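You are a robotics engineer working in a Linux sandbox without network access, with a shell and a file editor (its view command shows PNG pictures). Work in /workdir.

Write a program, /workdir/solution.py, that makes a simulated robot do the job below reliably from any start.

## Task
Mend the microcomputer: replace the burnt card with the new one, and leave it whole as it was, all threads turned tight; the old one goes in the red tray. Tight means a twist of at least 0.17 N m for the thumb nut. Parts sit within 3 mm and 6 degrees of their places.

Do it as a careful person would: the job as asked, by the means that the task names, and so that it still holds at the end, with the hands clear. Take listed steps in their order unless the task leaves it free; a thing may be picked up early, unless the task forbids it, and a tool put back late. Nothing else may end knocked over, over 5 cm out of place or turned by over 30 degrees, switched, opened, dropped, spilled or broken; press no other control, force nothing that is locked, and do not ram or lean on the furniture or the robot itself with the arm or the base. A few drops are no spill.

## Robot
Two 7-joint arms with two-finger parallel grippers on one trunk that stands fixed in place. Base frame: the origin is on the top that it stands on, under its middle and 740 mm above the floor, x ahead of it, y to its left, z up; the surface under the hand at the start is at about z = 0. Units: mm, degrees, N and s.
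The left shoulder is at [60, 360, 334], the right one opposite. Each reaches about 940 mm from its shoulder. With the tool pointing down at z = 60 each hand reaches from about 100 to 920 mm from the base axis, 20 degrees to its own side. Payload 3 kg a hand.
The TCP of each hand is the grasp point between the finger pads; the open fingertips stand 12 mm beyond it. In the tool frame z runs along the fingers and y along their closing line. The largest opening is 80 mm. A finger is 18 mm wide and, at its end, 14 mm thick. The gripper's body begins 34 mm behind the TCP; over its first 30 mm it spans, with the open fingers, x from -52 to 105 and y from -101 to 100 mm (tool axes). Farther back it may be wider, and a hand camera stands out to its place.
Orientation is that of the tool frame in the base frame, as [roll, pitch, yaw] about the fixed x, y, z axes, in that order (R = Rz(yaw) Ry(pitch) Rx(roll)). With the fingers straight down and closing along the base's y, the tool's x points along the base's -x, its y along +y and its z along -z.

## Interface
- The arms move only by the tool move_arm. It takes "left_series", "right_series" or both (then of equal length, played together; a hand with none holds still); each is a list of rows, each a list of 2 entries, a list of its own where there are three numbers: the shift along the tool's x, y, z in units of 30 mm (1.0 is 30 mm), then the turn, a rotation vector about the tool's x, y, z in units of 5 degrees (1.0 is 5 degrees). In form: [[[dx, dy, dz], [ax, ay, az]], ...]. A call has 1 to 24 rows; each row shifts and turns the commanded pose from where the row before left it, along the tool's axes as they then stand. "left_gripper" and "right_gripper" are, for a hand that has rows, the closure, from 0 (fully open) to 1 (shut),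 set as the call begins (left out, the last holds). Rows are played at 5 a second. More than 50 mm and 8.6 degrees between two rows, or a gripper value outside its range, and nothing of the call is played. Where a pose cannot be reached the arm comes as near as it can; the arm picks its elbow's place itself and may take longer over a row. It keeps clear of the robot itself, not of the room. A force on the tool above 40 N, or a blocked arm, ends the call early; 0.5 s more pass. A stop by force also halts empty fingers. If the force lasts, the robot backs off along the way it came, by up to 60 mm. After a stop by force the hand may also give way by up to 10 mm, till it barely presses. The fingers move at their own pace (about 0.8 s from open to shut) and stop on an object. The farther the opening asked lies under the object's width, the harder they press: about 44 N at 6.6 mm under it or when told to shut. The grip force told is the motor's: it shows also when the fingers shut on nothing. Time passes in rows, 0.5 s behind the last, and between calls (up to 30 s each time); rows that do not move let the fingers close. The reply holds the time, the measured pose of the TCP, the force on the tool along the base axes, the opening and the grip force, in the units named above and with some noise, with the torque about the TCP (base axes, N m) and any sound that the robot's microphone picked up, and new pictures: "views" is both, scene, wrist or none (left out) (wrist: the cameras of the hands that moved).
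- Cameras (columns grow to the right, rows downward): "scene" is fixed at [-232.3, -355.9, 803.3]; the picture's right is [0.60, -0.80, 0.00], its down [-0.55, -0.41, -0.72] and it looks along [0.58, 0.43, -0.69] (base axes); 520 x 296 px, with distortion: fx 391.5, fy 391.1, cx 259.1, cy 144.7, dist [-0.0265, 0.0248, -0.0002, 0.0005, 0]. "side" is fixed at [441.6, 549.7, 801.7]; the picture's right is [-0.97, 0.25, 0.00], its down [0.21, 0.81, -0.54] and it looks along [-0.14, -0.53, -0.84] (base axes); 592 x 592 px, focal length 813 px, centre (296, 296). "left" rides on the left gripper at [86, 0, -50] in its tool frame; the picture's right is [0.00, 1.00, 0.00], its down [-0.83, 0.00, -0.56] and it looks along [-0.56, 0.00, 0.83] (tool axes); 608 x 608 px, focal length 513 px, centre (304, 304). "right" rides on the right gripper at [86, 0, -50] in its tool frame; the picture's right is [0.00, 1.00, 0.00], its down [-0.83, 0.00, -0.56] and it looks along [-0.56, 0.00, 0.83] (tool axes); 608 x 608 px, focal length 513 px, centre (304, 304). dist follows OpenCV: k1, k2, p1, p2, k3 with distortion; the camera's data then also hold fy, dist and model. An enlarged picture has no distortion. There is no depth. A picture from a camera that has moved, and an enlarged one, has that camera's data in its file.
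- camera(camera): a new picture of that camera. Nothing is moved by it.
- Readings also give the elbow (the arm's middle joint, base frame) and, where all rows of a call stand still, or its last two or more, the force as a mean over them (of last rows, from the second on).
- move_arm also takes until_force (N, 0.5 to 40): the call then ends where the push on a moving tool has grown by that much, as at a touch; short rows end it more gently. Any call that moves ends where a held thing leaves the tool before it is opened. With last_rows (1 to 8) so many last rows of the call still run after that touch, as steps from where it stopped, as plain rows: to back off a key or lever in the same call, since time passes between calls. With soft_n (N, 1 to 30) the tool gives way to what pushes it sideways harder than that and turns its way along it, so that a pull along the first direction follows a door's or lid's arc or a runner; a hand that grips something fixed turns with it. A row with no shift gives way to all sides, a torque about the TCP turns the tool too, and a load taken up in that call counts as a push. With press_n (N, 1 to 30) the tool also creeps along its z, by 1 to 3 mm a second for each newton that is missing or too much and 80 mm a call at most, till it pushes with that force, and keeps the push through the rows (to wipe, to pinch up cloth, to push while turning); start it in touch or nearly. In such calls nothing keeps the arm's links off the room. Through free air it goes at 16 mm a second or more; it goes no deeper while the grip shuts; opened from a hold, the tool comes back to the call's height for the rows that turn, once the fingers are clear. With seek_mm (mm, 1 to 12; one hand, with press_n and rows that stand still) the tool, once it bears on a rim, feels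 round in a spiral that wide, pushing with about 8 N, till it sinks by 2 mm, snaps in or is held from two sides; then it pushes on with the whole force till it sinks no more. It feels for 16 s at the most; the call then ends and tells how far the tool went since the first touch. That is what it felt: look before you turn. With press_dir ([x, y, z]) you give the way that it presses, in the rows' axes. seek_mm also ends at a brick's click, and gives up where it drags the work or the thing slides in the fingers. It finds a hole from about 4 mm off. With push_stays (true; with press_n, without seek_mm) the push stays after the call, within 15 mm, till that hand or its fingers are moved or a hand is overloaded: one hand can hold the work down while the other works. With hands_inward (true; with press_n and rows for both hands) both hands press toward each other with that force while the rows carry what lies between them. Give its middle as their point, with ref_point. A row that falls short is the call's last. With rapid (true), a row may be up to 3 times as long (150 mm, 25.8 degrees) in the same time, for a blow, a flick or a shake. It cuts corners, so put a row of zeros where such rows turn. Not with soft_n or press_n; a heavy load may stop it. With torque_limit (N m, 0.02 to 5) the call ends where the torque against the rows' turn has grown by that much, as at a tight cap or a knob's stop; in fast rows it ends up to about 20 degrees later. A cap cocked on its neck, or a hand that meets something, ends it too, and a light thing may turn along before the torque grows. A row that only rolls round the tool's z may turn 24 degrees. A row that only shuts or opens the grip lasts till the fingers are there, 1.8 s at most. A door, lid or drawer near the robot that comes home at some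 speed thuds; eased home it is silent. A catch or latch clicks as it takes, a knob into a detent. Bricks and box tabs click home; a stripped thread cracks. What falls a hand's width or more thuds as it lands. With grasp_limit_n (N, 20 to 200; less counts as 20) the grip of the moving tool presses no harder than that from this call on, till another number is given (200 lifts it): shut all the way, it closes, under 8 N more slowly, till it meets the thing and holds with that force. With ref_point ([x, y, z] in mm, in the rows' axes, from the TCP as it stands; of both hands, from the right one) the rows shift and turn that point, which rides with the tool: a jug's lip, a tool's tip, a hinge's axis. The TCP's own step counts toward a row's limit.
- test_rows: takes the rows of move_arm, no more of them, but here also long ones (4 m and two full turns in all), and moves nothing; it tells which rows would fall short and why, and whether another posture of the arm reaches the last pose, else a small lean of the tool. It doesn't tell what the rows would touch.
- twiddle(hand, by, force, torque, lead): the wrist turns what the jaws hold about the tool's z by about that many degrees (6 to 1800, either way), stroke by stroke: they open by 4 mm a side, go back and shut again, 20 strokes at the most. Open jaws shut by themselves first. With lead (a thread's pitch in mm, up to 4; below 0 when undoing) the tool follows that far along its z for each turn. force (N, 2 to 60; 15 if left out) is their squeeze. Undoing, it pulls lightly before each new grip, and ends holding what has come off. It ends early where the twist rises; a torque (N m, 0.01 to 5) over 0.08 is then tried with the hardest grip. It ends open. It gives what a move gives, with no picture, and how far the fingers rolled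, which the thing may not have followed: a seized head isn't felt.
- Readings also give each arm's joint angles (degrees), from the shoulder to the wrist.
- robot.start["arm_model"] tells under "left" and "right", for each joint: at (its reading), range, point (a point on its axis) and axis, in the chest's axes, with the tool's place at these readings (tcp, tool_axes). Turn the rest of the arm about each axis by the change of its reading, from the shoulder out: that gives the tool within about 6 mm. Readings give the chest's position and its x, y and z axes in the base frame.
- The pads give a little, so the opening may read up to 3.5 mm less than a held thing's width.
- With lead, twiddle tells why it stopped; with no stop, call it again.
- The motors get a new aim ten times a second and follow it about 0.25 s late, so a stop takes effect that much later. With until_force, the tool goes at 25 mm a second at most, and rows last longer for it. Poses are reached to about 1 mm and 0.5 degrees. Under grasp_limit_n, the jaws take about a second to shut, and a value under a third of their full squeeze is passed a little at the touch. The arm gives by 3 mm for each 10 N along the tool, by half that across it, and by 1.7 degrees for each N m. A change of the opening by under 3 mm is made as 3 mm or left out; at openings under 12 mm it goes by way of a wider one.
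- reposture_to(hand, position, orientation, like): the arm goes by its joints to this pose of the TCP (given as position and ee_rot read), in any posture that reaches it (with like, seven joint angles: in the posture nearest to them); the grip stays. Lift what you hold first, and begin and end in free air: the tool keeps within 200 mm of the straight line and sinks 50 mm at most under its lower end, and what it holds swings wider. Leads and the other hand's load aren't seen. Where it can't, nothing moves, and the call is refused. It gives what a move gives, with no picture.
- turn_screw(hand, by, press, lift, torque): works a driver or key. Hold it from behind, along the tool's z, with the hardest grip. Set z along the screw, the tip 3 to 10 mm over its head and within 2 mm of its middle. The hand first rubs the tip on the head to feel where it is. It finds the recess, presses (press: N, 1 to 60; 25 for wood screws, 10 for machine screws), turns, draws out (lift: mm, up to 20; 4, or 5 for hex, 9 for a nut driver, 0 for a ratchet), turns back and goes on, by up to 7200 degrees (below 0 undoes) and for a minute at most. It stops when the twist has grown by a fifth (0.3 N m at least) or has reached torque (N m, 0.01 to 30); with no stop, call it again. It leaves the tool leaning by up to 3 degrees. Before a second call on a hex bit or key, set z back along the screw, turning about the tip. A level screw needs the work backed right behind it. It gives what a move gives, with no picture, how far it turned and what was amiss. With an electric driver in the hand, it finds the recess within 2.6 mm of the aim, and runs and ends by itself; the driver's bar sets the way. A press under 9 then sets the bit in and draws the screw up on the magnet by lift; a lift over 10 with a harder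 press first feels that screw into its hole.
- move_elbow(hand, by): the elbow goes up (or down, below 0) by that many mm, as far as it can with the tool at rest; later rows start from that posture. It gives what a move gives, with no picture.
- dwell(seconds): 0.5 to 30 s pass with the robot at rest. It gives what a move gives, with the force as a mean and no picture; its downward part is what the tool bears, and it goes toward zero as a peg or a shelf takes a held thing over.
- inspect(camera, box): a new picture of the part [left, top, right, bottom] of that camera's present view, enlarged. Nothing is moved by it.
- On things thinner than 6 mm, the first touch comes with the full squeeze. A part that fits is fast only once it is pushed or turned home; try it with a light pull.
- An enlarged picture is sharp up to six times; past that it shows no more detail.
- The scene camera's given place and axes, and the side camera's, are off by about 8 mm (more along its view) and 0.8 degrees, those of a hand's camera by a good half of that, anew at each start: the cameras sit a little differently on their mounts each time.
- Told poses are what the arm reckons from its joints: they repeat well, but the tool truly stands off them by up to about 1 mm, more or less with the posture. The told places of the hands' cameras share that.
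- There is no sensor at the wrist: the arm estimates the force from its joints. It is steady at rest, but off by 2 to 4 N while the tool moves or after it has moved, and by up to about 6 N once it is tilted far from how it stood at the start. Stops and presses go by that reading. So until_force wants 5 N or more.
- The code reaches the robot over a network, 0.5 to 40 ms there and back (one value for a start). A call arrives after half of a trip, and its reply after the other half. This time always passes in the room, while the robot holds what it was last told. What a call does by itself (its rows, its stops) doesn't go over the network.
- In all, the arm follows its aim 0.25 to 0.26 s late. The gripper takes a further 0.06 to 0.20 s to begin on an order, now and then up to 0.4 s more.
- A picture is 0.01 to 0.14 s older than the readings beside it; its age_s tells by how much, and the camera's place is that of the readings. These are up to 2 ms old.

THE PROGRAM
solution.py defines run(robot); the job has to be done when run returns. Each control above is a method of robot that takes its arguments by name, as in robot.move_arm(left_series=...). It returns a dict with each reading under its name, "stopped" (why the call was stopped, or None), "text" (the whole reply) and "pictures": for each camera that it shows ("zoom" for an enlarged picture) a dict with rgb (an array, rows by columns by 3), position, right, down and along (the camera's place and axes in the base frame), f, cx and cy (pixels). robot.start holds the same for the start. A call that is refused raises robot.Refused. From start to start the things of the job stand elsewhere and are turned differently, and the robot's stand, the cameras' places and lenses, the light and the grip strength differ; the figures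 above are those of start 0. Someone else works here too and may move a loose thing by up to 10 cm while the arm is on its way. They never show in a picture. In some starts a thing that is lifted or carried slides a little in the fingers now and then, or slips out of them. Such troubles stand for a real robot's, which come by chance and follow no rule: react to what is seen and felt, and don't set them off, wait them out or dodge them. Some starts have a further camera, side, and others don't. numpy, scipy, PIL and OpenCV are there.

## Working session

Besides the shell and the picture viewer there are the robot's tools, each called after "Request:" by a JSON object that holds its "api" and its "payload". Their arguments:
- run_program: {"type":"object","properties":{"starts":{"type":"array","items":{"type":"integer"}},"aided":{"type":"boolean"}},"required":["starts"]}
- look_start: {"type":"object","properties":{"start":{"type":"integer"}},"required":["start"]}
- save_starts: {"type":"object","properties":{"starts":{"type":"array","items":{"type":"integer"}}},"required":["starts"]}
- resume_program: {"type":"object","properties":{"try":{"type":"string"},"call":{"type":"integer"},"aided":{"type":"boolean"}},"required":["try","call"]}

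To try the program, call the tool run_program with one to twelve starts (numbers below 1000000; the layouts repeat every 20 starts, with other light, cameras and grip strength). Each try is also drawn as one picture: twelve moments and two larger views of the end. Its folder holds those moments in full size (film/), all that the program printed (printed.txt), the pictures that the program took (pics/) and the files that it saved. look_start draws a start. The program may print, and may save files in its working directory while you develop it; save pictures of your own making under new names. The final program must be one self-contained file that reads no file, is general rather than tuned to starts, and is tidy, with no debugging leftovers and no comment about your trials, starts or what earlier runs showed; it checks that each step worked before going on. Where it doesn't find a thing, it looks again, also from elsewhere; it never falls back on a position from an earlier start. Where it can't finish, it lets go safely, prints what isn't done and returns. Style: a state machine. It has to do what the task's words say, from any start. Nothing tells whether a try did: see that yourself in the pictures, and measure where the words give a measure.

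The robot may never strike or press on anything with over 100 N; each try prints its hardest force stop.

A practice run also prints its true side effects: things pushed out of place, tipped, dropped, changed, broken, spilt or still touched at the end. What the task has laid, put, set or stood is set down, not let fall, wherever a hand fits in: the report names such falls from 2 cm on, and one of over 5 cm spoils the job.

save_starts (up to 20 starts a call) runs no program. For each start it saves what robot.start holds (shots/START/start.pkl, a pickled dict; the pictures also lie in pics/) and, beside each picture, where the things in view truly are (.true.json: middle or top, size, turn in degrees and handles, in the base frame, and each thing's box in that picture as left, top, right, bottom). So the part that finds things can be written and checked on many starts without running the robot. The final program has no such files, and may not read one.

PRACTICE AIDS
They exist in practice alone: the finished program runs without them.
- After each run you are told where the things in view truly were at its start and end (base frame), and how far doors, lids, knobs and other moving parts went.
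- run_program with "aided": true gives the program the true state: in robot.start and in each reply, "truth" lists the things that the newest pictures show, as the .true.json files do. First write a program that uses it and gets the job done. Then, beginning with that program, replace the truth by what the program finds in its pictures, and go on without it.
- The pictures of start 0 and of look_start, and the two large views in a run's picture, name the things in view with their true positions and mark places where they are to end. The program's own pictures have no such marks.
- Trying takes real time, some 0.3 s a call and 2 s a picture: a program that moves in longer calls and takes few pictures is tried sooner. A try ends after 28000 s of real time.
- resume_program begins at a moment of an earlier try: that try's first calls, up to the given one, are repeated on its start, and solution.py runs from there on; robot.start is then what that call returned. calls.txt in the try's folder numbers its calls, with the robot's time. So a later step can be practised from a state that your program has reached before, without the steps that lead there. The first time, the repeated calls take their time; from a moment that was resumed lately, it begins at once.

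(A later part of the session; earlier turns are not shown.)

```bash
cd /workdir/dev; cat things.py
```

```text
def blobs(view, colour, size):
    """The middles of the picture's best patches of a colour and about this size (mm)."""
    span, image = view.span(size), view.colours[colour] * view.clear
    level = cv2.GaussianBlur(cv2.blur(image, (span, span)) - cv2.blur(image, (3 * span, 3 * span)), (0, 0), span / 8)
    found = []
    while len(found) < 40 and level.max() > 0.12:
        row, column = np.unravel_index(level.argmax(), level.shape)
        found.append((column, row))
        cv2.circle(level, (int(column), int(row)), span, 0, -1)
    return np.array(found, float).reshape(-1, 2)


class Patch:
    """Points of a thing that have a colour. Given a normal, they show only from that side."""

    def __init__(self, colour, points, normal=None, grazing=0.15):
        self.colour, self.points, self.normal, self.grazing = colour, np.array(points, float), normal, grazing

    def shown(self, view, poses):
        """Where the points are at each pose, and how well they face the camera."""
        spots = carry_each(poses, self.points)
        if self.normal is None:
            return spots, 1.0
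        sight = view.eye - spots[:, 0]
        facing = np.sum(sight * (poses[:, :3, :3] @ self.normal), 1) / np.linalg.norm(sight, axis=1)
        return spots, ramp(facing, self.grazing, self.grazing + 0.25)[:, None]


class Halo(Patch):
    """A ring about a point of a thing that always faces the camera."""

    def __init__(self, colour, middle, radius):
        super().__init__(colour, [middle])
        self.ring = arc((0, 0, 0), radius, count=20).points

    def shown(self, view, poses):
        return carry_each(poses, self.points) + self.ring @ view.T[:3, :3].T, 1.0


def painted(views, poses, paint):
    """How well the pictures' colours agree with a list of patches at each of several poses, from 0 to 1."""
    total, weight = 0.3 * np.log(0.3), 0.3
    for view in views:
        for patch in paint:
            spots, facing = patch.shown(view, poses)
            uv = view.project(spots)
            seen = view.sees(uv) * facing
            agreement = np.sum(view.sample(view.colours[patch.colour], uv) * seen, 1) / (seen.sum(1) + 1e-6)
            total, weight = total + seen.mean(1) * np.log(agreement + 0.02), weight + seen.mean(1)
    return np.exp(total / weight)


def orientations(leans, yaws, rolls=(0,)):
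    return np.array([turn('z', yaw) @ turn('x', lean) @ turn('y', roll) for lean in leans for yaw in yaws for roll in rolls])


class Thing:
    """A part of the job. `T` is its pose, or None while it is lost; `last` is the pose it was last known in.

    For finding it, a kind of thing gives its `paint` and `solids`, the `centre` and `size` of its first patch,
    the `heights` at which that may be, and the `turns` it may lie in. For holding it, it gives the `handle` point
    and how far beyond the TCP that should be (`depth`); the fingers close along its x axis. It comes free within
    `lift` mm and `pull` N, lies on the bench at the tilts `rests`, and is fitted with the hand's tilt within `leans`.
    """
    slack, axes, halo, level, leans, contrast = (3, 3, 2, 3, 3, 3), [1, 2], [], 3, (-15, 20), 1.0

    def __init__(self, name):
        self.name, self.T, self.last, self.twin = name, None, None, None

    def lose(self, last=None):
        self.T, self.last = None, self.last if last is None else last

    @property
    def middle(self):
        return carry(self.last, self.centre)

    @property
    def bottom(self):
        return carry(self.last, self.cloud)[:, 2].min()

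    def guesses(self, views, near=None, heights=None):
        """Rough poses with their scores, best first: a few at each patch of its colour."""
        colour, found = self.paint[0].colour, []
        seeds = blobs(views[0], colour, self.size)
        if near is not None:
            seeds = seeds[np.linalg.norm(views[0].on_plane(seeds, near[2]) - near, axis=1) < 75][:4]
        core = [Patch(colour, self.centre + self.size * block(*[(-0.3, 0.3)] * 3, 0.3))] + self.halo
        turns = np.array([pose(-R @ self.centre, R) for R in self.turns])
        for uv in seeds[:8]:
            middles = np.array([pose(views[0].on_plane(uv, z) + shift) for z in heights or self.heights
                                for shift in self.size * block((-0.2, 0.2), (-0.2, 0.2), (0, 0), 0.1)])
            middles = middles[np.argsort(-painted(views, middles @ pose(-self.centre), core))[:30]]
            likely = turns[np.argsort(-self.likeness(views, middles[0] @ turns))[:200]]
            poses = (middles[:, None] @ likely).reshape(-1, 4, 4)
            scores = self.likeness(views, poses)
            for _ in range(1 if near is None else 3):
                best = poses[scores.argmax()]
                found.append(self.polish(views, best))
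                scores[np.sum(poses[:, :3, self.axes] * best[:3, self.axes], 1).min(1) > 0.9] = 0
        return sorted(found, key=first, reverse=True)

    def candidates(self, views, near=None):
        """Rough poses from two pictures, best first."""
        guesses = [guess for pair in (views, views[::-1]) if pair for guess in self.guesses(pair, near)]
        return sorted(((score, T) for score, T in guesses if score > 0.35 and not self.is_twin(T)), key=first, reverse=True)

    def identify(self, views, near):
        """How sure it is, from about 1 on, that the thing lies near a point, and its pose there."""
        def judged(score, T, reaches):
            merit, T = self.refit(views, T, reaches)
            return (merit + score / 2 + 0.04 * self.kept_turn(T)) * (not self.is_twin(T)), T, score

        fits = sorted((judged(*guess, (18, 10, 6, 3, 2)) for guess in self.candidates(views, near)[:10]), key=first)
        jolts = nudge(np.random.default_rng(0).normal(size=(8, 6)) * self.slack * (0.4, 0.4, 0.4, 1.5, 1.5, 1.5))
        fits += [judged(score, T @ jolt, (8, 5, 3, 2)) for _, T, score in fits[-4:] for jolt in jolts]
        return max(fits, key=first, default=(0, None))[:2]

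    def likeness(self, views, poses):
        """How well the colours agree with each pose; a pose below the bench counts for little."""
        return painted(views, poses, self.paint) * ramp((poses[:, 2, :3] @ self.cloud.T).min(1) + poses[:, 2, 3], -16, -5)

    def polish(self, views, T):
        """The score and the pose near T that the colours bear out best."""
        trials = np.random.default_rng(0).normal(size=(150, 6)) * self.slack * (1, 1, 1, 3, 3, 3)
        about = pose(self.centre)
        for scale in (1.0, 0.7, 0.5, 0.3):
            scores = self.likeness(views, T @ about @ nudge(scale * trials) @ inv(about))
            T = T @ about @ nudge(scale * trials[np.argsort(-scores)[:8]].mean(0)) @ inv(about)
        return self.likeness(views, T[None])[0], T

    def model_at(self, T):
        return Model(self.solids)

    def refit(self, views, T, reaches=(12, 6, 3, 2)):
        """A better pose near T, and how well edges and colours bear it out, from 0 to 1."""
        T, share = fit(views, self.model_at(T), T, self.slack, reaches)
        len(views) > 1 or note('    refit', self.name, show(T), 'share %.2f' % share, self.paint and painted(views, T[None], self.paint).round(2))  #dev
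        return share / self.contrast * min(1, painted(views, T[None], self.paint)[0] / 0.6 if self.paint else 1), T

    def measure(self, view):
        return self.refit([view], self.T)

    def is_twin(self, T):
        """True if a pose is that of the other thing of its kind."""
        if self.twin is None or self.twin.last is None:
            return False
        return np.linalg.norm(carry(T - self.twin.last, [self.handle, self.cloud.mean(0)]), axis=1).min() < 0.6 * self.width

    def kept_turn(self, T):
        """1 if a pose is turned like the last one, down to -1 for the opposite."""
        return np.sum(T[:3, self.axes] * self.last[:3, self.axes], 0).min()

    def fit_in_hand(self, view, tool, hold):
        """Seeks it round its supposed place between the fingers. Returns the share of edges found and the hold."""
        about = pose(carry(hold, self.handle))
        slides = np.insert(block((-6, 6), (-6, 9), (-48, 48), 3), [1, 2, 3], 0, axis=1)
        slides = slides[np.argsort(np.linalg.norm(slides * (1, 1, 1, 1, 0.5, 1), axis=1))]
        starts = tool @ about @ nudge(slides) @ inv(about) @ hold
        best = (0.0, starts[0])
        for T in self.likely_starts(view, starts):
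            T, share = fit([view], self.model_in_hand, T, (1, 3, 3, 5, 1.5, 1.5), (12, 6, 3, 2))
            note('    in hand', show(inv(tool) @ T), 'share %.2f' % share)  #dev
            best = max(best, (share, T), key=first)
            if best[0] > self.sure:
                break
        return best[0], inv(tool) @ best[1]

    def likely_starts(self, view, starts):
        return starts[:24]

    def grip(self, T, R):
        """The tool pose with the orientation R that takes it at the pose T, the fingertips clear of what it lies on."""
        tool = pose(carry(T, self.handle), R) @ pose((0, 0, -self.depth))
        tips = carry(tool, finger_cloud(self.opening))[:, 2].min()
        return raised(tool, max(0, carry(T, self.cloud)[:, 2].min() + 1.2 - tips))

    def squared(self, hold):
        """A hold as the closed fingers make it: centred, and with its x axis on their line."""
        if abs(hold[1, 2]) > 0.6:
            return hold
        x, z = np.array([0, np.copysign(1, hold[1, 0]), 0]), hold[:3, 2] * (1, 0, 1)
        z = z / np.linalg.norm(z)
        return pose(carry(hold, self.handle) * (1, 0, 1), np.column_stack([x, np.cross(z, x), z])) @ pose(-self.handle)


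class Tray(Thing):
    FLOOR = 4.0
    rim = np.vstack([block((x, x), (-57, 57), (26, 26)) for x in (-57, 57)]
                    + [block((-57, 57), (y, y), (26, 26)) for y in (-57, 57)])
    cloud = np.vstack([rim, block((-50, 50), (-50, 50), (0, 0), 25)])
    solids = [box((-57.5, 57.5), (-57.5, 57.5), (0, 26), 2)]
    paint = [Patch('red', block((-53, 53), (-53, 53), (24, 24), 13)), Patch('not red', rim * (1.13, 1.13, 1))]
    centre, size, heights, turns = np.array([0, 0, 24]), 90, [24], orientations([0], range(-45, 45, 5))
    slack, contrast = (4, 4, 0, 0, 0, 3), 0.65


class Card(Thing):
    """Its frame lies in the middle of the tab's top, with the chips toward -y. It is held by the tab's ends."""
    cloud = np.vstack([block((-35, 35), (0, 0), (-70, -12)), block((-18, 18), (-4.5, 4.5), (-16, 0), 18)])
    solids = [box((-18, 18), (-4.5, 4.5), (-16, 0), 1), box((-35, 35), (-0.8, 0.8), (-62, -12)),
              box((-17.5, 27.5), (-0.8, 0.8), (-70, -61))]
    chips = np.array([(x, 0, z) for x in (-21, -7, 7, 21) for z in (-30, -35, -49)], float)
    board = np.vstack([block((x, x), (0, 0), (-57, -15), 7) for x in (-32, 32)] + [chips])
    paint = [Patch('yellow', block((-16, 16), (-2.5, 2.5), (-14, -2), 5)), Patch('board', board),
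             Patch('not green', chips - (0, 3, 0), (0, -1, 0)), Patch('green', chips, (0, 1, 0))]
    centre, size, heights = np.array([0, 0, -8]), 14, range(4, 150, 3)
    turns = np.vstack([orientations((0, 15, -15, 88, -88), range(0, 360, 10)),
                       orientations((0, 15, -15), range(0, 360, 15), (-70, -45, -30, -15, 15, 30, 45, 70)),
                       orientations((30, -30, 50, -50, 70, -70), range(0, 360, 20), range(-90, 91, 30))])
    handle, depth, width, opening, squeeze, lift, pull = np.array([0, 0, -8]), 10.4, 35.5, 52, 60, 45, 11
    rests, model_in_hand, sure = (90, -90), Model(solids), 0.84

    def model_at(self, T):
        """Standing, it is in its stand or in the cage, and only its top shows."""
        return self.top if tilt_of(T) < 25 else Model(self.solids)

    def top(self, eye):
        edges = Model(self.solids)(eye)
        return edges.where(edges.points[:, 2] > -27)

    def likely_starts(self, view, starts):
        return [starts[0], *starts[np.argsort(-painted([view], starts, self.paint))[:8]], *starts[1:12]]

    def grips(self, T):
        """The fingers may lean any way about the tab's length, and end just short of the board."""
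        found = []
        for yaw in (90, -90):
            for lean in range(-120, 121, 5):
                tool = self.grip(T, (T @ hand_pose(0, 0, 0, yaw, lean))[:3, :3])
                finger = carry(inv(T) @ tool, block((-9, 9), (0, 0), (-8, FINGERTIP), 1))
                level = finger[np.abs(finger[:, 1]) < 2, 2]
                if len(level) and tilt_of(tool) > 123:
                    found.append(pose(T[:3, 2] * (-10.9 - level.min())) @ tool)
        return found


class BurntCard(Card):
    paint = [Patch('yellow', block((-16, -8), (-2.5, 2.5), (-14, -2), 4)), Patch('board', Card.board),
             Patch('not green', Card.chips - (0, 3, 0), (0, -1, 0))]
    centre, size, leans, pull = np.array([-12, 0, -8]), 11, (-180, 180), 20


class Nut(Thing):
    """Its frame lies in the middle of its top. `side` tells its stud; `height` is how far above its seat it is on it."""
    LENGTH = 17.0
    cloud = np.vstack([arc((0, 0, z), radius, count=16).points for radius, z in ((12, 0), (12, -10), (6.5, -LENGTH))])
    solids = [round_body(((11.7, 0), (12.6, -0.9), (12.6, -9.4), (11.7, -10.3))), round_body(((6.5, -9.5), (6.5, -LENGTH)))]
    hole = arc((0, 0, 0), 3.5, count=20, hole=True)
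    halo = [Halo('not dark', (0, 0, -5), 19)]
    paint = [Patch('dark', np.vstack([arc((0, 0, z), 10.5, count=12).points for z in (-1.5, -8.5)])), *halo,
             Patch('dark', arc((0, 0, 0), 5, count=6).points, (0, 0, 1)),
             Patch('yellow', arc((0, 0, -15.5), 4, count=8).points, (0, 0, -1), -0.3)]
    centre, size, heights = np.array([0, 0, -5]), 18, range(5, 141, 3)
    turns = np.vstack([orientations((0, 180), [0]), orientations((25, 49, 70, 90, 120, 150), range(0, 360, 15))])
    slack, axes, level = (3, 3, 2, 4, 4, 0), [2], 12
    handle, depth, width, opening, squeeze, lift, pull = centre, 6.0, 23.5, 36, 30, 10, 6
    rests, model_in_hand, sure = (0,), Model(solids, [hole]), 0.88

    def __init__(self, name, side):
        super().__init__(name)
        self.side, self.height = side, 0.0

    def lose(self, last=None):
        super().lose(last)
        self.height = None

    def likeness(self, views, poses):
        """Its colours tell little of its tilt; in doubt, it is upright."""
        return super().likeness(views, poses) * (0.95 + 0.05 * ramp(poses[:, 2, 2], 0.9, 1))

    def model_at(self, T):
        return Model(self.solids if tilt_of(T) > 25 else self.solids[:1], [self.hole])

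    def grips(self, T):
        """Any way round; for a nut that lies, also squarely across its axis."""
        yaws, tilts = list(range(0, 360, 15)), [0, -25, 25, 40, 50]
        if 10 < tilt_of(T) < 170:
            yaws += [np.degrees(np.arctan2(T[1, 2], T[0, 2])) + half for half in (0, 180)]
            tilts += [min(tilt_of(T), 50)]
        return [self.grip(T, hand_pose(0, 0, 0, yaw, tilt)[:3, :3]) for yaw in yaws for tilt in tilts]


class Lid(Thing):
    """Its frame lies in the middle of its top face, y through the holes. It is held across its handle."""
    cloud = np.vstack([block((-45, 45), (-82, 82), (-2, -2)), block((-7, 7), (-20, 20), (23, 23))])
    solids = [box((-45, 45), (-82, 82), (-2, 0))]
    paint, centre, heights = None, np.zeros(3), (2, 12, LID_TOP, LID_TOP + 9)
    handle, depth, width, opening, squeeze, lift, pull = np.array([0, 0, 10]), 5.0, 13.5, 34, 40, 16, 9
    rests, model_in_hand, sure = (0,), staticmethod(lid_model), 0.93

    def guesses(self, views, near=None, heights=None):
        """Of the two turns that look alike, the one nearer to its last turn counts."""
        middle, half = (views[0].on_plane(views[0].centre, 50), 200) if near is None else (near, 70)
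        yaws = np.arange(-90, 90, 3) + (0 if self.last is None else yaw_of(self.last))
        return spot_lid(views[0], middle, half, self.heights if heights is None else heights, yaws)

    def measure(self, view):
        """The vent slots repeat, so the whole pattern is sought too."""
        starts = [self.T] + [T for _, T in self.guesses([view], self.T[:3, 3], [self.T[2, 3]])]
        return max((self.refit([view], T) for T in starts), key=first)

    def model_at(self, T):
        return lid_model

    def grips(self, T):
        return [self.grip(T, (T @ hand_pose(0, 0, 0, yaw))[:3, :3]) for yaw in (90, -90)]


class Cage(Lid):
    """It has the frame of its closed lid. While it is open, it is seen by the tops of the cards in it."""
    SLOTS, TAB_TOP = (42, 14, -14, -42), -4.4
    cloud = np.vstack([block((-54, 54), (-82, 82), (-LID_TOP, -LID_TOP)), block((-54, 54), (-82, 82), (-75, -75)),
                       block((-44, 44), (-78, 78), (-3, -3)), [(0, STUD_Y, 12), (0, -STUD_Y, 12)]])
    tabs = [Patch('red', block((-16, 16), (40, 44), (-18, -6), 5)), Patch('blue', block((-16, 16), (-16, -12), (-18, -6), 5))]
    centre, size, turns, slack = np.array([0, 42, -12]), 14, orientations([0], range(0, 360, 4)), (3, 3, 0, 0, 0, 2)
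    closed, filled = True, SLOTS

    @property
    def paint(self):
        return None if self.closed else self.tabs

    def slot(self, y):
        """The pose of a card that is home in a slot."""
        return self.T @ pose((0, y, self.TAB_TOP))

    def model_at(self, T):
        return lid_model if self.closed else self.card_tops

    def card_tops(self, eye):
        tops = [Solid(solid.corners + (0, y, self.TAB_TOP)) for y in self.filled for solid in Card.solids[:2]]
        edges = Model(tops, screens=[box((-43, 43), (y - 7, y + 7), (-80, -3)) for y in (-STUD_Y, STUD_Y)])(eye)
        return edges.where(edges.points[:, 2] > -24)

    def guesses(self, views, near=None, heights=None):
        if self.closed:
            return Lid.guesses(self, views, near, [LID_TOP])
        return Thing.guesses(self, views, near, [LID_TOP + self.centre[2]])
```

```bash
cd /workdir/dev; cat vis.py lidvis.py
```

```text
from collections import Counter
from contextlib import suppress
from functools import cached_property

import cv2
import numpy as np
from scipy.ndimage import maximum_filter1d
from scipy.optimize import least_squares
from scipy.spatial import ConvexHull
from scipy.spatial.transform import Rotation as Rot

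UP = np.array([0.0, 0.0, 1.0])


def first(pair):
    return pair[0]


def pose(p=(0, 0, 0), R=None):
    T = np.eye(4)
    T[:3, 3] = p
    if R is not None:
        T[:3, :3] = R
    return T


def turn(axis, degrees):
    return Rot.from_euler(axis, degrees, degrees=True).as_matrix()


def upright(x, y, z, yaw=0.0):
    return pose((x, y, z), turn('z', yaw))


def nudge(v):
    """Pose from three shifts (mm) and a rotation vector (degrees); several poses from rows of them."""
    v = np.asarray(v, float)
    T = np.tile(np.eye(4), v.shape[:-1] + (1, 1))
    T[..., :3, 3], T[..., :3, :3] = v[..., :3], Rot.from_rotvec(np.radians(v[..., 3:])).as_matrix()
    return T


def inv(T):
    return pose(-T[:3, :3].T @ T[:3, 3], T[:3, :3].T)


def carry(T, points):
    return np.asarray(points, float) @ T[:3, :3].T + T[:3, 3]


def yaw_of(T):
    return np.degrees(np.arctan2(T[1, 0], T[0, 0]))


def tilt_of(T):
    return np.degrees(np.arccos(np.clip(T[2, 2], -1, 1)))


def angle_between(A, B):
    return np.degrees(np.arccos(np.clip((np.trace(A[:3, :3].T @ B[:3, :3]) - 1) / 2, -1, 1)))


def distance(A, B):
    return np.linalg.norm((A - B)[:3, 3])


def wrap(angle, period=360.0):
    return (angle + period / 2) % period - period / 2


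def raised(T, by):
    return pose((0, 0, by)) @ T


def drawn_back(T, by):
    """A tool pose moved back along its fingers."""
    return T @ pose((0, 0, -by))


def carry_each(poses, points):
    """The points as each of several poses puts them: (poses, points, 3)."""
    poses = np.asarray(poses)
    return points @ poses[:, :3, :3].transpose(0, 2, 1) + poses[:, None, :3, 3]


def block(xs, ys, zs, step=10.0):
    """Points that fill a box given by three (low, high) pairs."""
    axes = [np.linspace(low, high, int(np.ceil((high - low) / step)) + 1) for low, high in (xs, ys, zs)]
    return np.stack(np.meshgrid(*axes, indexing='ij'), -1).reshape(-1, 3)


def ramp(values, zero, one):
    return np.clip((values - zero) / (one - zero), 0, 1)


class View:
    """A hand camera's picture.

    `mount` corrects the camera's told pose; `screens` are the solids, with their poses,
    that the hand itself puts in front of the camera.
    """

    def __init__(self, picture, mount, screens):
        self.rgb, self.screens = np.asarray(picture['rgb'], np.float32), screens
        self.f = picture['f']
        self.centre = np.array([picture['cx'], picture['cy']]) - 0.5
        axes = np.column_stack([picture['right'], picture['down'], picture['along']])
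        self.told = pose(picture['position'], Rot.from_matrix(axes).as_matrix())
        self.T = self.told if mount is None else self.told @ mount
        self.smooth = cv2.GaussianBlur(self.rgb, (0, 0), 0.6)

    @property
    def eye(self):
        return self.T[:3, 3]

    def pixels(self, local):
        return self.f * local[..., :2] / np.maximum(local[..., 2:], 1e-3) + self.centre

    def project(self, points):
        return self.pixels(carry(inv(self.T), points))

    def shows(self, uv, margin=0):
        h, w = self.rgb.shape[:2]
        return np.all((uv >= margin) & (uv <= np.array([w, h]) - 1 - margin), axis=-1)

    def unhidden(self, points):
        return ~np.any([solid.hides(carry(inv(T), points), carry(inv(T), self.eye)) for solid, T in self.screens], 0)

    @cached_property
    def clear(self):
        """1 at the pixels that no screen covers, else 0."""
        mask = np.ones(self.rgb.shape[:2], np.float32)
        for solid, T in self.screens:
            cv2.fillConvexPoly(mask, cv2.convexHull(np.int32(self.project(carry(T, solid.corners)))), 0)
        return cv2.erode(mask, np.ones((5, 5), np.uint8))

    def sees(self, uv):
        return self.shows(uv, 2) & (self.sample(self.clear, uv) > 0.5)

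    @cached_property
    def hues(self):
        """Red against blue and green against both, as logarithms: these hardly change in shadow."""
        r, g, b = np.moveaxis(np.log(cv2.GaussianBlur(self.rgb, (0, 0), 1.0) + 2), -1, 0)
        return np.dstack([r - b, 2 * g - r - b])

    @cached_property
    def colours(self):
        """How well each pixel answers to some named colours, from 0 to 1."""
        warm, green = np.moveaxis(self.hues, -1, 0)
        grey = cv2.GaussianBlur(self.rgb.mean(2), (0, 0), 1.0) + 5
        around = cv2.morphologyEx(grey, cv2.MORPH_CLOSE, np.ones((self.span(45),) * 2, np.uint8))
        red, dark = ramp(green, -0.3, -0.55) * ramp(warm, 0.6, 0.9), ramp(grey / around, 0.8, 0.55)
        board = ramp(green, 0.25, 0.5) * ramp(warm, 0.45, 0.2)
        return {'yellow': ramp(green, 0.28, 0.5) * ramp(warm, 0.45, 0.7), 'red': red, 'not red': 1 - red,
                'green': board, 'not green': 1 - board, 'blue': ramp(warm, -0.45, -0.8),
                'board': np.maximum(board, 0.7 * ramp(grey, 50, 35)),
                'dark': dark * ramp(np.abs(green), 0.5, 0.25), 'not dark': 1 - dark}

    def span(self, size):
        """About how many pixels a length on the bench covers."""
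        return int(np.clip(size * self.f / self.eye[2], 3, 300)) | 1

    def on_plane(self, uv, z):
        uv = np.asarray(uv, float)
        rays = np.concatenate([(uv - self.centre) / self.f, np.ones(uv.shape[:-1] + (1,))], -1)
        rays = rays @ self.T[:3, :3].T
        return self.eye + rays * ((z - self.eye[2]) / rays[..., 2:])

    def sample(self, image, uv):
        uv = uv.astype(np.float32)
        return cv2.remap(image, uv[..., 0], uv[..., 1], cv2.INTER_LINEAR, borderMode=cv2.BORDER_REPLICATE)

    def plan(self, image, middle, z, half, cell):
        """The image laid on the level plane z (rows along x, columns along y)."""
        steps = np.arange(-half, half + cell / 2, cell)
        x, y = np.meshgrid(middle[0] + steps, middle[1] + steps, indexing='ij')
        points = np.stack([x, y, np.full_like(x, z)], -1)
        uv = self.project(points)
        return self.sample(image, uv), self.shows(uv), points


class Edges:
    """Points on a thing's edges, with their directions.

    `side` points across each edge, out of the face that it bounds; `sign` is +1 where
    that face is brighter than what lies beyond, -1 where darker and 0 where unknown.
    """

    def __init__(self, points, side, along, sign=0):
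        self.points = np.asarray(points, float).reshape(-1, 3)
        self.side = np.broadcast_to(np.asarray(side, float), self.points.shape)
        self.along = np.broadcast_to(np.asarray(along, float), self.points.shape)
        self.sign = np.broadcast_to(sign, len(self.points))

    def __add__(self, other):
        return Edges(*(np.concatenate([getattr(self, k), getattr(other, k)])
                       for k in ('points', 'side', 'along', 'sign')))

    def where(self, keep):
        return Edges(self.points[keep], self.side[keep], self.along[keep], self.sign[keep])

    def facing_away(self, eye):
        """Keeps the edges whose side wall is hidden from the eye."""
        return self.where(np.sum((eye - self.points) * self.side, 1) < 0)


def line(a, b, side, sign=0, step=2.0):
    a, b = np.array(a, float), np.array(b, float)
    length = np.linalg.norm(b - a)
    count = max(1, round(length / step))
    return Edges(a + np.outer((np.arange(count) + 0.5) / count, b - a), side, (b - a) / length, sign)


def arc(centre, radius, start=0, end=360, count=36, sign=0, hole=False):
    a = np.radians(start + (end - start) * (np.arange(count) + 0.5) / count)
    out = np.column_stack([np.cos(a), np.sin(a), 0 * a])
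    return Edges(np.asarray(centre) + radius * out, -out if hole else out, np.cross(UP, out), sign)


def joined(parts):
    parts = list(parts)
    return sum(parts[1:], parts[0])


class Solid:
    """A convex body."""

    def __init__(self, corners, sign=0):
        self.corners = np.asarray(corners, float)
        hull = ConvexHull(self.corners)
        self.planes = hull.equations
        lines, faces = [], []
        for (i, k), j in np.ndenumerate(hull.neighbors):
            m, n = self.planes[[i, j], :3]
            if i < j and m @ n < 0.9999:
                lines.append(line(*self.corners[np.delete(hull.simplices[i], k)], m + n, sign))
                faces += [(i, j)] * len(lines[-1].points)
        self.edges, self.faces = joined(lines), np.array(faces)

    def outline(self, eye):
        front = (self.planes @ np.r_[eye, 1] > 0)[self.faces]
        return self.edges.where(front[:, 0] != front[:, 1])

    def hides(self, points, eye):
        """True where the body lies between a point and the eye."""
        start = points @ self.planes[:, :3].T + self.planes[:, 3] + 0.1
        end = self.planes @ np.r_[eye, 1] + 0.1
        share = start / np.where(start == end, 1e-9, start - end)
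        enter = np.where(start > 0, np.where(end > 0, np.inf, share), 0).max(-1)
        return enter < np.where((start <= 0) & (end > 0), share, 1).min(-1)


def box(xs, ys, zs, bevel=0.0):
    """A box from three (low, high) pairs, with bevelled edges."""
    corners = np.array([(x, y, z) for x in xs for y in ys for z in zs], float)
    inward = np.sign(corners.mean(0) - corners) * bevel
    return Solid(np.vstack([corners + inward * (1 - axis) for axis in np.eye(3)]) if bevel else corners)


def round_body(rings, sign=0, middle=(0, 0), count=32):
    """A body of revolution from (radius, height) pairs."""
    return Solid(np.vstack([arc((*middle, z), radius, count=count).points for radius, z in rings]), sign)


class Model:
    """A thing as a camera sees it: the outlines of its solids and the marks on them."""

    def __init__(self, solids, marks=(), screens=()):
        self.solids, self.marks, self.screens = solids, list(marks), list(screens)

    def __call__(self, eye):
        edges = joined([solid.outline(eye) for solid in self.solids] + self.marks)
        hidden = np.any([solid.hides(edges.points, eye) for solid in self.solids + self.screens], 0)
        return edges.where(~hidden)


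FINGER = Solid([(x * s, y, z) for s in (-1, 1) for x, y, z in
                ((10.5, -1.5, 13.2), (10.5, 15, 13.2), (10.5, -1.5, -10), (13, 14, -36), (13, 45, -36))])


def match_edges(view, edges, T, reach):
    """Seeks each edge point across its line, up to `reach` pixels from where T puts it."""
    to_camera = inv(view.T) @ T
    uv = view.pixels(carry(to_camera, edges.points))
    along = view.pixels(carry(to_camera, edges.points + 0.1 * edges.along)) - uv
    along /= np.linalg.norm(along, axis=1, keepdims=True) + 1e-12
    normal = along[:, ::-1] * [1, -1]
    outward = view.pixels(carry(to_camera, edges.points + 0.1 * edges.side)) - uv
    normal *= np.where(np.sum(outward * normal, 1) < 0, -1, 1)[:, None]
    offsets = np.arange(-reach - 1.5, reach + 1.6, 0.5)
    across = uv[:, None] + offsets[None, :, None] * normal[:, None]
    profile = np.mean([view.sample(view.smooth, across + k * along[:, None]) for k in (-1.5, 0, 1.5)], 0)
    fall = (profile[:, :-4] - profile[:, 4:]) / (profile.mean(1, keepdims=True) + 20)
    offsets = offsets[2:-2]
    strength = np.where(edges.sign[:, None] == 0, np.sqrt(np.mean(fall ** 2, 2)),
                        edges.sign[:, None] * fall.mean(2))
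    inner = strength[:, 1:-1]
    peak = (inner >= strength[:, :-2]) & (inner > strength[:, 2:]) & (inner > 0.035)
    merit = np.where(peak, np.sqrt(np.abs(inner)) * np.exp(-0.7 * (offsets[1:-1] / reach) ** 2), 0)
    rows, best = np.arange(len(uv)), merit.argmax(1) + 1
    a, b, c = (strength[rows, best + k] for k in (-1, 0, 1))
    shift = offsets[best] + 0.25 * (a - c) / np.minimum(a - 2 * b + c, -1e-6)
    shown = view.shows(uv, 4) & view.unhidden(carry(T, edges.points))
    found = shown & (merit.max(1) > 0)
    return edges.points[found], (uv + shift[:, None] * normal)[found], normal[found], shown.sum()


def misfit(view, match, to_camera):
    points, uv, normal, _ = match
    return np.sum((view.pixels(carry(to_camera, points)) - uv) * normal, 1)


def fit(views, model, T, slack, reaches=(8, 5, 3, 2)):
    """Moves the pose T till model(eye) lies on the pictures' edges.

    `slack` holds the expected errors of T along and about its own axes (0: fixed).
    Returns the pose and the share of edge points that agree with it.
    """
    slack = np.array(slack, float)
    free = slack > 0

    def posed(x):
        v = np.zeros(6)
        v[free] = x * slack[free]
        return T @ nudge(v)

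    x, share = np.zeros(free.sum()), 0.0
    for reach in reaches:
        now = posed(x)
        matches = [match_edges(v, model(carry(inv(now), v.eye)), now, reach) for v in views]
        if sum(len(m[0]) for m in matches) < 12:
            return T, 0.0

        def errors(x):
            return np.concatenate([misfit(v, m, inv(v.T) @ posed(x)) for v, m in zip(views, matches)])

        scale = max(0.4, reach / 4)
        x = least_squares(lambda x: np.r_[softened(errors(x), scale), x], x, max_nfev=15).x
        share = np.sum(np.abs(errors(x)) < 1.0) / sum(m[3] for m in matches)
    return posed(x), share


def softened(errors, scale):
    """Residuals whose squares grow only logarithmically, so that stray edges count little."""
    return np.sign(errors) * np.sqrt(np.log1p((errors / scale) ** 2))


LID_TOP = 105.0
SEEMING_HEIGHTS = LID_TOP + np.arange(-20, 21, 4)
STUD_Y = 72.0
SLOTS = [(side * 27.0, 9.0 * k) for side in (-1, 1) for k in range(-6, 7)]
LID_EDGES = joined(
    [line((x - 9, y + s * 2.09, 0), (x + 9, y + s * 2.09, 0), (0, -s, 0), 0, 4.5) for x, y in SLOTS for s in (-1, 1)]
    + [arc((x + s * 8.75, y, 0), 2, 45 - 90 * s, 135 - 90 * s, 2, 0, True) for x, y in SLOTS for s in (-1, 1)]
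    + [line((s * 45, -76, 0), (s * 45, 76, 0), (s, 0, 0), 0, 3) for s in (-1, 1)]
    + [line((-39, s * 82, 0), (39, s * 82, 0), (0, s, 0), 0, 2) for s in (-1, 1)])
LID_SCREENS = [box((-8, 8), (-21, 21), (0, 24))] + [box((-13, 13), (y - 13, y + 13), (0, 18)) for y in (-STUD_Y, STUD_Y)]


def lid_model(eye):
    """The lid's edges; its frame lies in the middle of its top face, y through the holes."""
    edges = LID_EDGES.facing_away(eye)
    return edges.where(~np.any([screen.hides(edges.points, eye) for screen in LID_SCREENS], 0))


def slot_stencil(yaw, cell):
    steps = np.arange(-76, 76 + cell / 2, cell)
    grid = np.stack(np.meshgrid(steps, steps, indexing='ij'), -1) @ turn('z', yaw)[:2, :2]
    x, y = np.abs(grid[..., 0]), grid[..., 1]
    off = np.hypot(np.maximum(np.abs(x - 27) - 9, 0), y - 9 * np.clip(np.round(y / 9), -6, 6))
    inside = (x > 11) & (x < 43) & (np.abs(y) < 64)
    stencil = np.clip(off - 2, -0.7, 0.7)
    return ((stencil - stencil[inside].mean()) * inside).astype(np.float32), inside.astype(np.float32)


def spot_lid(view, middle, half, heights, yaws):
    """Finds the lid's vent slots by correlation. Returns scores and rough poses: the best, and one slot to either side."""
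    cell, best = 1.0, (0.0, None)
    shades = np.uint8(90 * np.log(view.smooth / 20 + 1))
    stencils = [(yaw, *slot_stencil(yaw, cell)) for yaw in yaws]
    for z in heights:
        flat, shown, points = view.plan(shades, middle, z, half + 76, cell)
        flat = -np.minimum(np.abs(np.float32(flat) - cv2.medianBlur(flat, 27)).max(2) / 90, 0.5)
        flat = (flat - cv2.blur(flat, (31, 31))) * shown
        for yaw, stencil, inside in stencils:
            energy = cv2.matchTemplate(flat * flat, inside, cv2.TM_CCORR) + 0.002 * inside.sum()
            score = cv2.matchTemplate(flat, stencil, cv2.TM_CCORR) / np.sqrt(energy) / np.linalg.norm(stencil)
            i, j = np.unravel_index(score.argmax(), score.shape)
            if score[i, j] > best[0]:
                best = (float(score[i, j]), pose(points[i + 76, j + 76], turn('z', yaw)))
    return [(best[0] + 0.2, best[1] @ pose((0, y, 0))) for y in (0, -9, 9) if best[0] > 0.3]


def calibrate(views, lid):
    """Finds a hand camera's true mount from views of the closed lid, and the lid's pose; None if they do not agree."""
    matches = []
    for view in views:
        guesses = spot_lid(view, lid[:2, 3], 32, SEEMING_HEIGHTS, yaw_of(lid) + np.arange(-3, 4, 1.5))
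        T, share = max((fit([view], lid_model, T, (3, 3, 3, 1, 1, 1), (6, 4, 3, 2, 2)) for _, T in guesses),
                       key=lambda pair: pair[1], default=(None, 0))
        note('    view', show(T), round(share, 2))  #dev
        if share < 0.5:
            return None
        matches.append(match_edges(view, lid_model(carry(inv(T), view.eye)), T, 2))

    def errors(x):
        mount, T = nudge(x[:6]), upright(x[6], x[7], LID_TOP, x[8])
        return np.concatenate([misfit(v, m, inv(v.told @ mount) @ T) for v, m in zip(views, matches)])

    x = np.r_[np.zeros(6), lid[:2, 3], yaw_of(lid)]
    prior = np.array([5, 5, 8, 0.5, 0.5, 0.5])
    x = least_squares(lambda x: np.r_[errors(x) / 2, x[:6] / prior], x).x
    note('    calibration', x, np.median(np.abs(errors(x))))  #dev
    if np.median(np.abs(errors(x))) > 0.6 or np.linalg.norm(x[3:6]) > 2.5:
        return None
    return nudge(x[:6]), upright(x[6], x[7], LID_TOP, x[8])
```

```bash
cd /workdir/dev; cat dbg.py h_drop.py lib.py pm.py; for s in 64 68; do echo == $s; grep -E '^STATE|TROUBLE|SABOTAGE|examine' ../runs/018_start$s/log.txt | cut -c1-150; done
```

```text
import pickle as _pickle, time as _time, zlib as _zlib, base64 as _b64, traceback as _tb
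_LOG = open('log.txt', 'w', buffering=1)
_N = [0]
TRUE = {}
BLOB = None
np.set_printoptions(precision=2, suppress=True, linewidth=200)


def note(*a):
    print(*a, file=_LOG)


def show(T):
    if T is None: return 'None'
    return '[%.2f %.2f %.2f | %.2f %.2f %.2f]' % (*T[:3, 3], *Rot.from_matrix(T[:3, :3]).as_euler('xyz', degrees=True))


def absorb(r):
    if 'truth' in r:
        TRUE.clear()
    for t in r.get('truth', []):
        TRUE.setdefault(t['name'], []).append(t)


def compare(thing, T=None):
    T = thing.T if T is None else T
    name, mid = {'cage': ('card cage', (0, 0, -47)), 'lid': ('cage lid', (0, 0, 10.5)), 'red tray': ('red tray', (0, 0, 4)),
                 'burnt card': ('burnt card', (0, 0, -35)), 'new card': ('new card', (0, 0, -35))}.get(thing.name, ('thumb nut', (0, 0, -8.5)))
    p = carry(T, mid)
    ts = sorted(TRUE.get(name, []), key=lambda t: np.linalg.norm(np.array(t.get('centre', t.get('top'))) - p))
    if ts:
        t = ts[0]
        note('    TRUE', thing.name, p.round(1), 'err', (p - t.get('centre', t.get('top'))).round(1), 'yaw %.1f/%s tilt %.1f/%s' % (yaw_of(T), t.get('yaw'), tilt_of(T), t.get('tilt')))
    else:
        note('    AT', thing.name, p.round(1), 'yaw %.1f tilt %.1f' % (yaw_of(T), tilt_of(T)))


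def trace(arm):
    r, h = arm.reply, arm.hand
    extra = [l for l in r['text'].split('\n') if l.strip() and not l.startswith(('left_', 'right_', 'chest', 't:')) and 'allow a turn' not in l]
    import sys
    f = sys._getframe(2); names = []
    while f and f.f_code.co_name != 'run' and len(names) < 3:
        if f.f_code.co_name not in ('play', 'follow', 'go_along', '<listcomp>', '<genexpr>'): names.append(f.f_code.co_name)
        f = f.f_back
    note('  #%d t%.1f %s %s p[%.1f %.1f %.1f] y%.1f F%s T%s w%.1f q%s' % (_N[0], r['t'], h[0].upper(), '<'.join(names), *arm.T[:3, 3], arm.heading(arm.T),
         r[h + '_wrist_force'], r[h + '_ft_torque'][2], arm.width, [int(q) for q in r[h + '_joint angles']]), ' | '.join(extra)[:400])


class Counted:
    def __init__(s, robot):
        s._r = robot; s.start = robot.start; s.Refused = robot.Refused
    def __getattr__(s, k):
        if k.startswith('_'): raise AttributeError(k)
        f = getattr(s._r, k)
        def g(**kw):
            _N[0] += 1
            r = f(**kw)
            absorb(r)
            if k in ('camera', 'inspect'): note('  #%d picture' % _N[0], kw)
            return r
        return g


def _plain(o, skip):
    return {k: v for k, v in o.__dict__.items() if k not in skip}


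def _things(job):
    return {t.name: t for t in (job.cage, job.lid, job.tray, job.old, job.new, *job.nuts)}


def mark(job, state):
    note('STATE', state, 'call', _N[0])
    d = {'state': state, 'call': _N[0], 'arm': job.arm.hand,
         'job': _plain(job, ('robot', 'left', 'right', 'arm', 'room', 'cage', 'lid', 'tray', 'old', 'new', 'nuts', 'states', 'usual')),
         'room': job.room and _plain(job.room, ('grown', 'xy')),
         'things': {n: _plain(t, ('model', 'twin')) for n, t in _things(job).items()},
         'arms': {a.hand: dict(_plain(a, ('robot', 'reply', 'load')), load=a.load and a.load.name) for a in (job.left, job.right)}}
    open('state_%04d.bin' % _N[0], 'wb').write(_zlib.compress(_pickle.dumps(d)))


def restore(job, d):
    job.__dict__.update(d['job']); job.arm = getattr(job, d['arm'])
    if d['room']:
        job.room = Room.__new__(Room); job.room.__dict__.update(d['room']); job.room.grown = {}
        job.room.xy = Room.CORNER + Room.CELL * np.stack(np.indices(Room.SHAPE), -1)
    things = _things(job)
    for n, t in things.items(): t.__dict__.update(d['things'][n])
    for h, a in d['arms'].items():
        getattr(job, h).__dict__.update(a); getattr(job, h).load = things.get(a['load'])


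def develop(robot, Job):
    try:
        if BLOB:
            d, robot.start = _pickle.loads(_b64.b64decode(BLOB))
            d = _pickle.loads(_zlib.decompress(d))
            job = Job(robot); restore(job, d); _N[0] = d['call']
            if 'hook' in globals(): hook(job)
            job.run(d['state'])
        else:
            job = Job(robot)
            if 'hook' in globals(): hook(job)
            job.run()
    except Exception as e:
        note(_tb.format_exc()); print('CRASH', repr(e))
    note('END')
def hook(job):
    rng = np.random.default_rng(int(abs(job.robot.start['left_position'][0] * 10) + job.robot.start['pictures']['left']['rgb'].sum() % 9973) if 'pictures' in job.robot.start else 1)
    left = [2]
    plain = Arm.play
    def play(self, rows, opening=None, **options):
        moving = self.load and len(rows) > 2 and 'press_n' not in options and np.abs(np.array(rows)[:, 0]).sum() > 0.6
        if moving and left[0] and rng.random() < (0.07 if 'until_force' not in options else 0.03):
            left[0] -= 1
            k = int(rng.integers(1, len(rows)))
            stopped = plain(self, rows[:k], opening, **options)
            if stopped: return stopped
            note('SABOTAGE', self.load.name, show(self.T @ self.hold))
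            plain(self, [STILL], self.width + 6)
            plain(self, [STILL], 0)
        return plain(self, rows, opening, **options)
    Arm.play = play
import glob,pickle,time
from pio import load
from mont import mont
src=''.join(open('/workdir/dev/'+f).read() for f in open('/workdir/dev/parts').read().split())
def trace(*a):pass
def note(*a):print(*a)
def compare(*a):pass
exec(compile(src,'parts','exec'))
np.set_printoptions(precision=2,suppress=True,linewidth=200)
def show(T):
    if T is None: return 'None'
    return '[%.2f %.2f %.2f | %.2f %.2f %.2f]' % (*T[:3, 3], *Rot.from_matrix(T[:3, :3]).as_euler('xyz', degrees=True))
class FakeRobot:
    start=pickle.load(open('/workdir/shots/0/start.pkl','rb'))
def pics(d,h): return [f for f in sorted(glob.glob(f'/workdir/runs/{d}/pics/*_{h}.png')) if '/000_' not in f]
import zlib
def state(d,tag='a'): return pickle.loads(zlib.decompress(open(f'/workdir/runs/{d}/state_{tag}.bin','rb').read()))
exec(open('/workdir/dev/tools.py').read().replace('from vis import *','').split('def cal005')[0])
CAM=pose((86,0,-50),Rot.from_matrix(np.array([[0,1,0],[-0.829,0,-0.559],[-0.559,0,0.829]]).T).as_matrix())
def tool_of(v): return v.told@inv(CAM)
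def VF(f,m=None,w=80):
    v=View(load(f),m,[]); v.tool=tool_of(v)
    v.screens=[(FINGER, v.tool @ pose(R=turn('z', side)) @ pose((0, w / 2, 0))) for side in (0, 180)]
    return v
def V(d,n,h,m,w=80): return VF(f'/workdir/runs/{d}/pics/{n:03d}_{h}.png',m,w)
import re
def picfile(d,n):
    calls=[int(m.group(1)) for m in re.finditer(r'#(\d+) picture',open(f'/workdir/runs/{d}/log.txt').read())]
    files=sorted((f for f in glob.glob(f'/workdir/runs/{d}/pics/*.png') if '/000_' not in f),key=lambda f:int(f.split('/')[-1].split('_')[0]))
    files=files[len(files)-len(calls):] if len(files)>len(calls) else files
    return files[calls.index(n)]
def st(d,n=None):
    fs=sorted(glob.glob(f'/workdir/runs/{d}/state_*.bin'))
    if n is not None: fs=[f for f in fs if int(f[-8:-4])<=n] or fs[:1]
    return pickle.loads(zlib.decompress(open(fs[-1],'rb').read()))
def VC(d,n,w=None):
    f=picfile(d,n); h='left' if 'left' in f else 'right'
    if w is None:
        w=80
        for m in re.finditer(r'#(\d+) t\S+ ([LR]) .*? w([\d.]+) q',open(f'/workdir/runs/{d}/log.txt').read()):
            if int(m.group(1))<n and m.group(2)==h[0].upper(): w=float(m.group(3))
    return VF(f,st(d)['arms'][h]['mount'],w)
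def room_of(s):
    r=Room.__new__(Room); r.__dict__.update(s['room']); r.grown={}; r.xy=Room.CORNER+Room.CELL*np.stack(np.indices(Room.SHAPE),-1); return r
def room_pic(r,z=2,marks=()):
    H=np.max([r.fixed,*r.things.values()],0)
    im=cv2.applyColorMap(np.uint8(np.clip(H/300,0,1)**.5*255),cv2.COLORMAP_JET); im[H==0]=255
    im=cv2.resize(im[::-1,::-1],None,fx=z,fy=z,interpolation=cv2.INTER_NEAREST)
    f=lambda x,y:(int((Room.SHAPE[1]-1-(y-Room.CORNER[1])/4+.5)*z),int((Room.SHAPE[0]-1-(x-Room.CORNER[0])/4+.5)*z))
    for y,c in((360,(0,160,0)),(-360,(160,0,160))):
        for rr in(300,745): cv2.circle(im,f(60,y),int(rr/4*z),c,1)
    for p in marks: cv2.circle(im,f(*p[:2]),3,(0,0,0),-1)
    return im
def note(*a):pass
def ex(thing,d,calls,place,last=None,pic=False):
    views=[VC(d,n) for n in calls]; t=time.time()
    thing.last=last if last is not None else pose()
    v,T=thing.identify(views,None if place is None else np.array(place,float))
    print(d,calls,'t %.1f  %.2f'%(time.time()-t,v),show(T),'tilt %.0f'%tilt_of(T) if T is not None else '')
    return [overlay(v,thing.model_at(T),T,box='auto') for v in views] if pic else T
import sys,re,glob
from mont import mont
d=sys.argv[1]
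calls=[int(m.group(1)) for m in re.finditer(r'#(\d+) picture',open(f'/workdir/runs/{d}/log.txt').read())]
files=sorted((f for f in glob.glob(f'/workdir/runs/{d}/pics/*.png') if '/000_' not in f),key=lambda f:int(f.split('/')[-1].split('_')[0]))
files=files[len(files)-len(calls):] if len(files)>len(calls) else files
ns=[int(x) for x in sys.argv[2:]]
mont([files[calls.index(n)] for n in ns],'/tmp/m.png',min(4,len(ns)) if len(ns)!=6 else 3,608 if len(ns)<=3 else 450,False)
== 64
STATE survey the bench call 0
STATE undo the right nut call 20
STATE put the right nut aside call 67
STATE put the right nut aside call 74
STATE undo the left nut call 74
STATE put the left nut aside call 136
STATE put the left nut aside call 143
STATE put the lid aside call 143
STATE put the lid aside call 163
STATE pull the burnt card call 163
    examine red tray [ 229.72 -186.99   17.  ] 1.79 [229.96 -189.79 0.00 | 0.00 0.00 -20.53]
STATE lay the burnt card in the tray call 177
STATE lay the burnt card in the tray call 184
    examine burnt card [ 215.42 -187.9    48.15] 1.37 [218.72 -171.21 9.04 | -85.89 -0.83 30.36]
STATE put the new card in its slot call 189
    examine new card [181.27 168.86  68.  ] 1.41 [179.48 168.99 75.33 | 0.76 0.30 14.01]
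STATE press the new card home call 217
STATE put the lid on call 224
STATE put the lid on call 249
STATE set the right nut on its stud call 249
STATE tighten the right nut call 267
STATE set the right nut on its stud call 286
STATE tighten the right nut call 296
STATE set the right nut on its stud call 374
STATE tighten the right nut call 384
STATE set the right nut on its stud call 403
STATE tighten the right nut call 413
STATE set the left nut on its stud call 471
STATE tighten the left nut call 494
STATE take the hands away call 552
== 68
STATE survey the bench call 0
STATE undo the right nut call 20
STATE put the right nut aside call 67
STATE put the right nut aside call 74
STATE undo the left nut call 74
STATE put the left nut aside call 136
STATE put the left nut aside call 143
STATE put the lid aside call 143
STATE put the lid aside call 164
STATE pull the burnt card call 164
    examine red tray [ 207.3  -230.71   17.  ] 1.69 [205.29 -231.49 0.00 | 0.00 0.00 -9.41]
STATE lay the burnt card in the tray call 178
STATE lay the burnt card in the tray call 186
    examine burnt card [ 217.72 -228.23   54.21] 1.41 [201.70 -209.75 7.93 | 89.99 1.07 -170.39]
STATE put the new card in its slot call 192
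    examine new card [137.08 104.11  68.  ] 1.44 [136.72 102.27 75.27 | 1.31 -0.21 -15.76]
STATE press the new card home call 220
STATE put the lid on call 227
STATE put the lid on call 252
STATE set the right nut on its stud call 252
STATE tighten the right nut call 270
STATE set the left nut on its stud call 334
STATE tighten the left nut call 357
STATE set the left nut on its stud call 424
STATE tighten the left nut call 435
STATE set the left nut on its stud call 478
STATE tighten the left nut call 489
STATE set the left nut on its stud call 567
STATE tighten the left nut call 577
STATE take the hands away call 629
```

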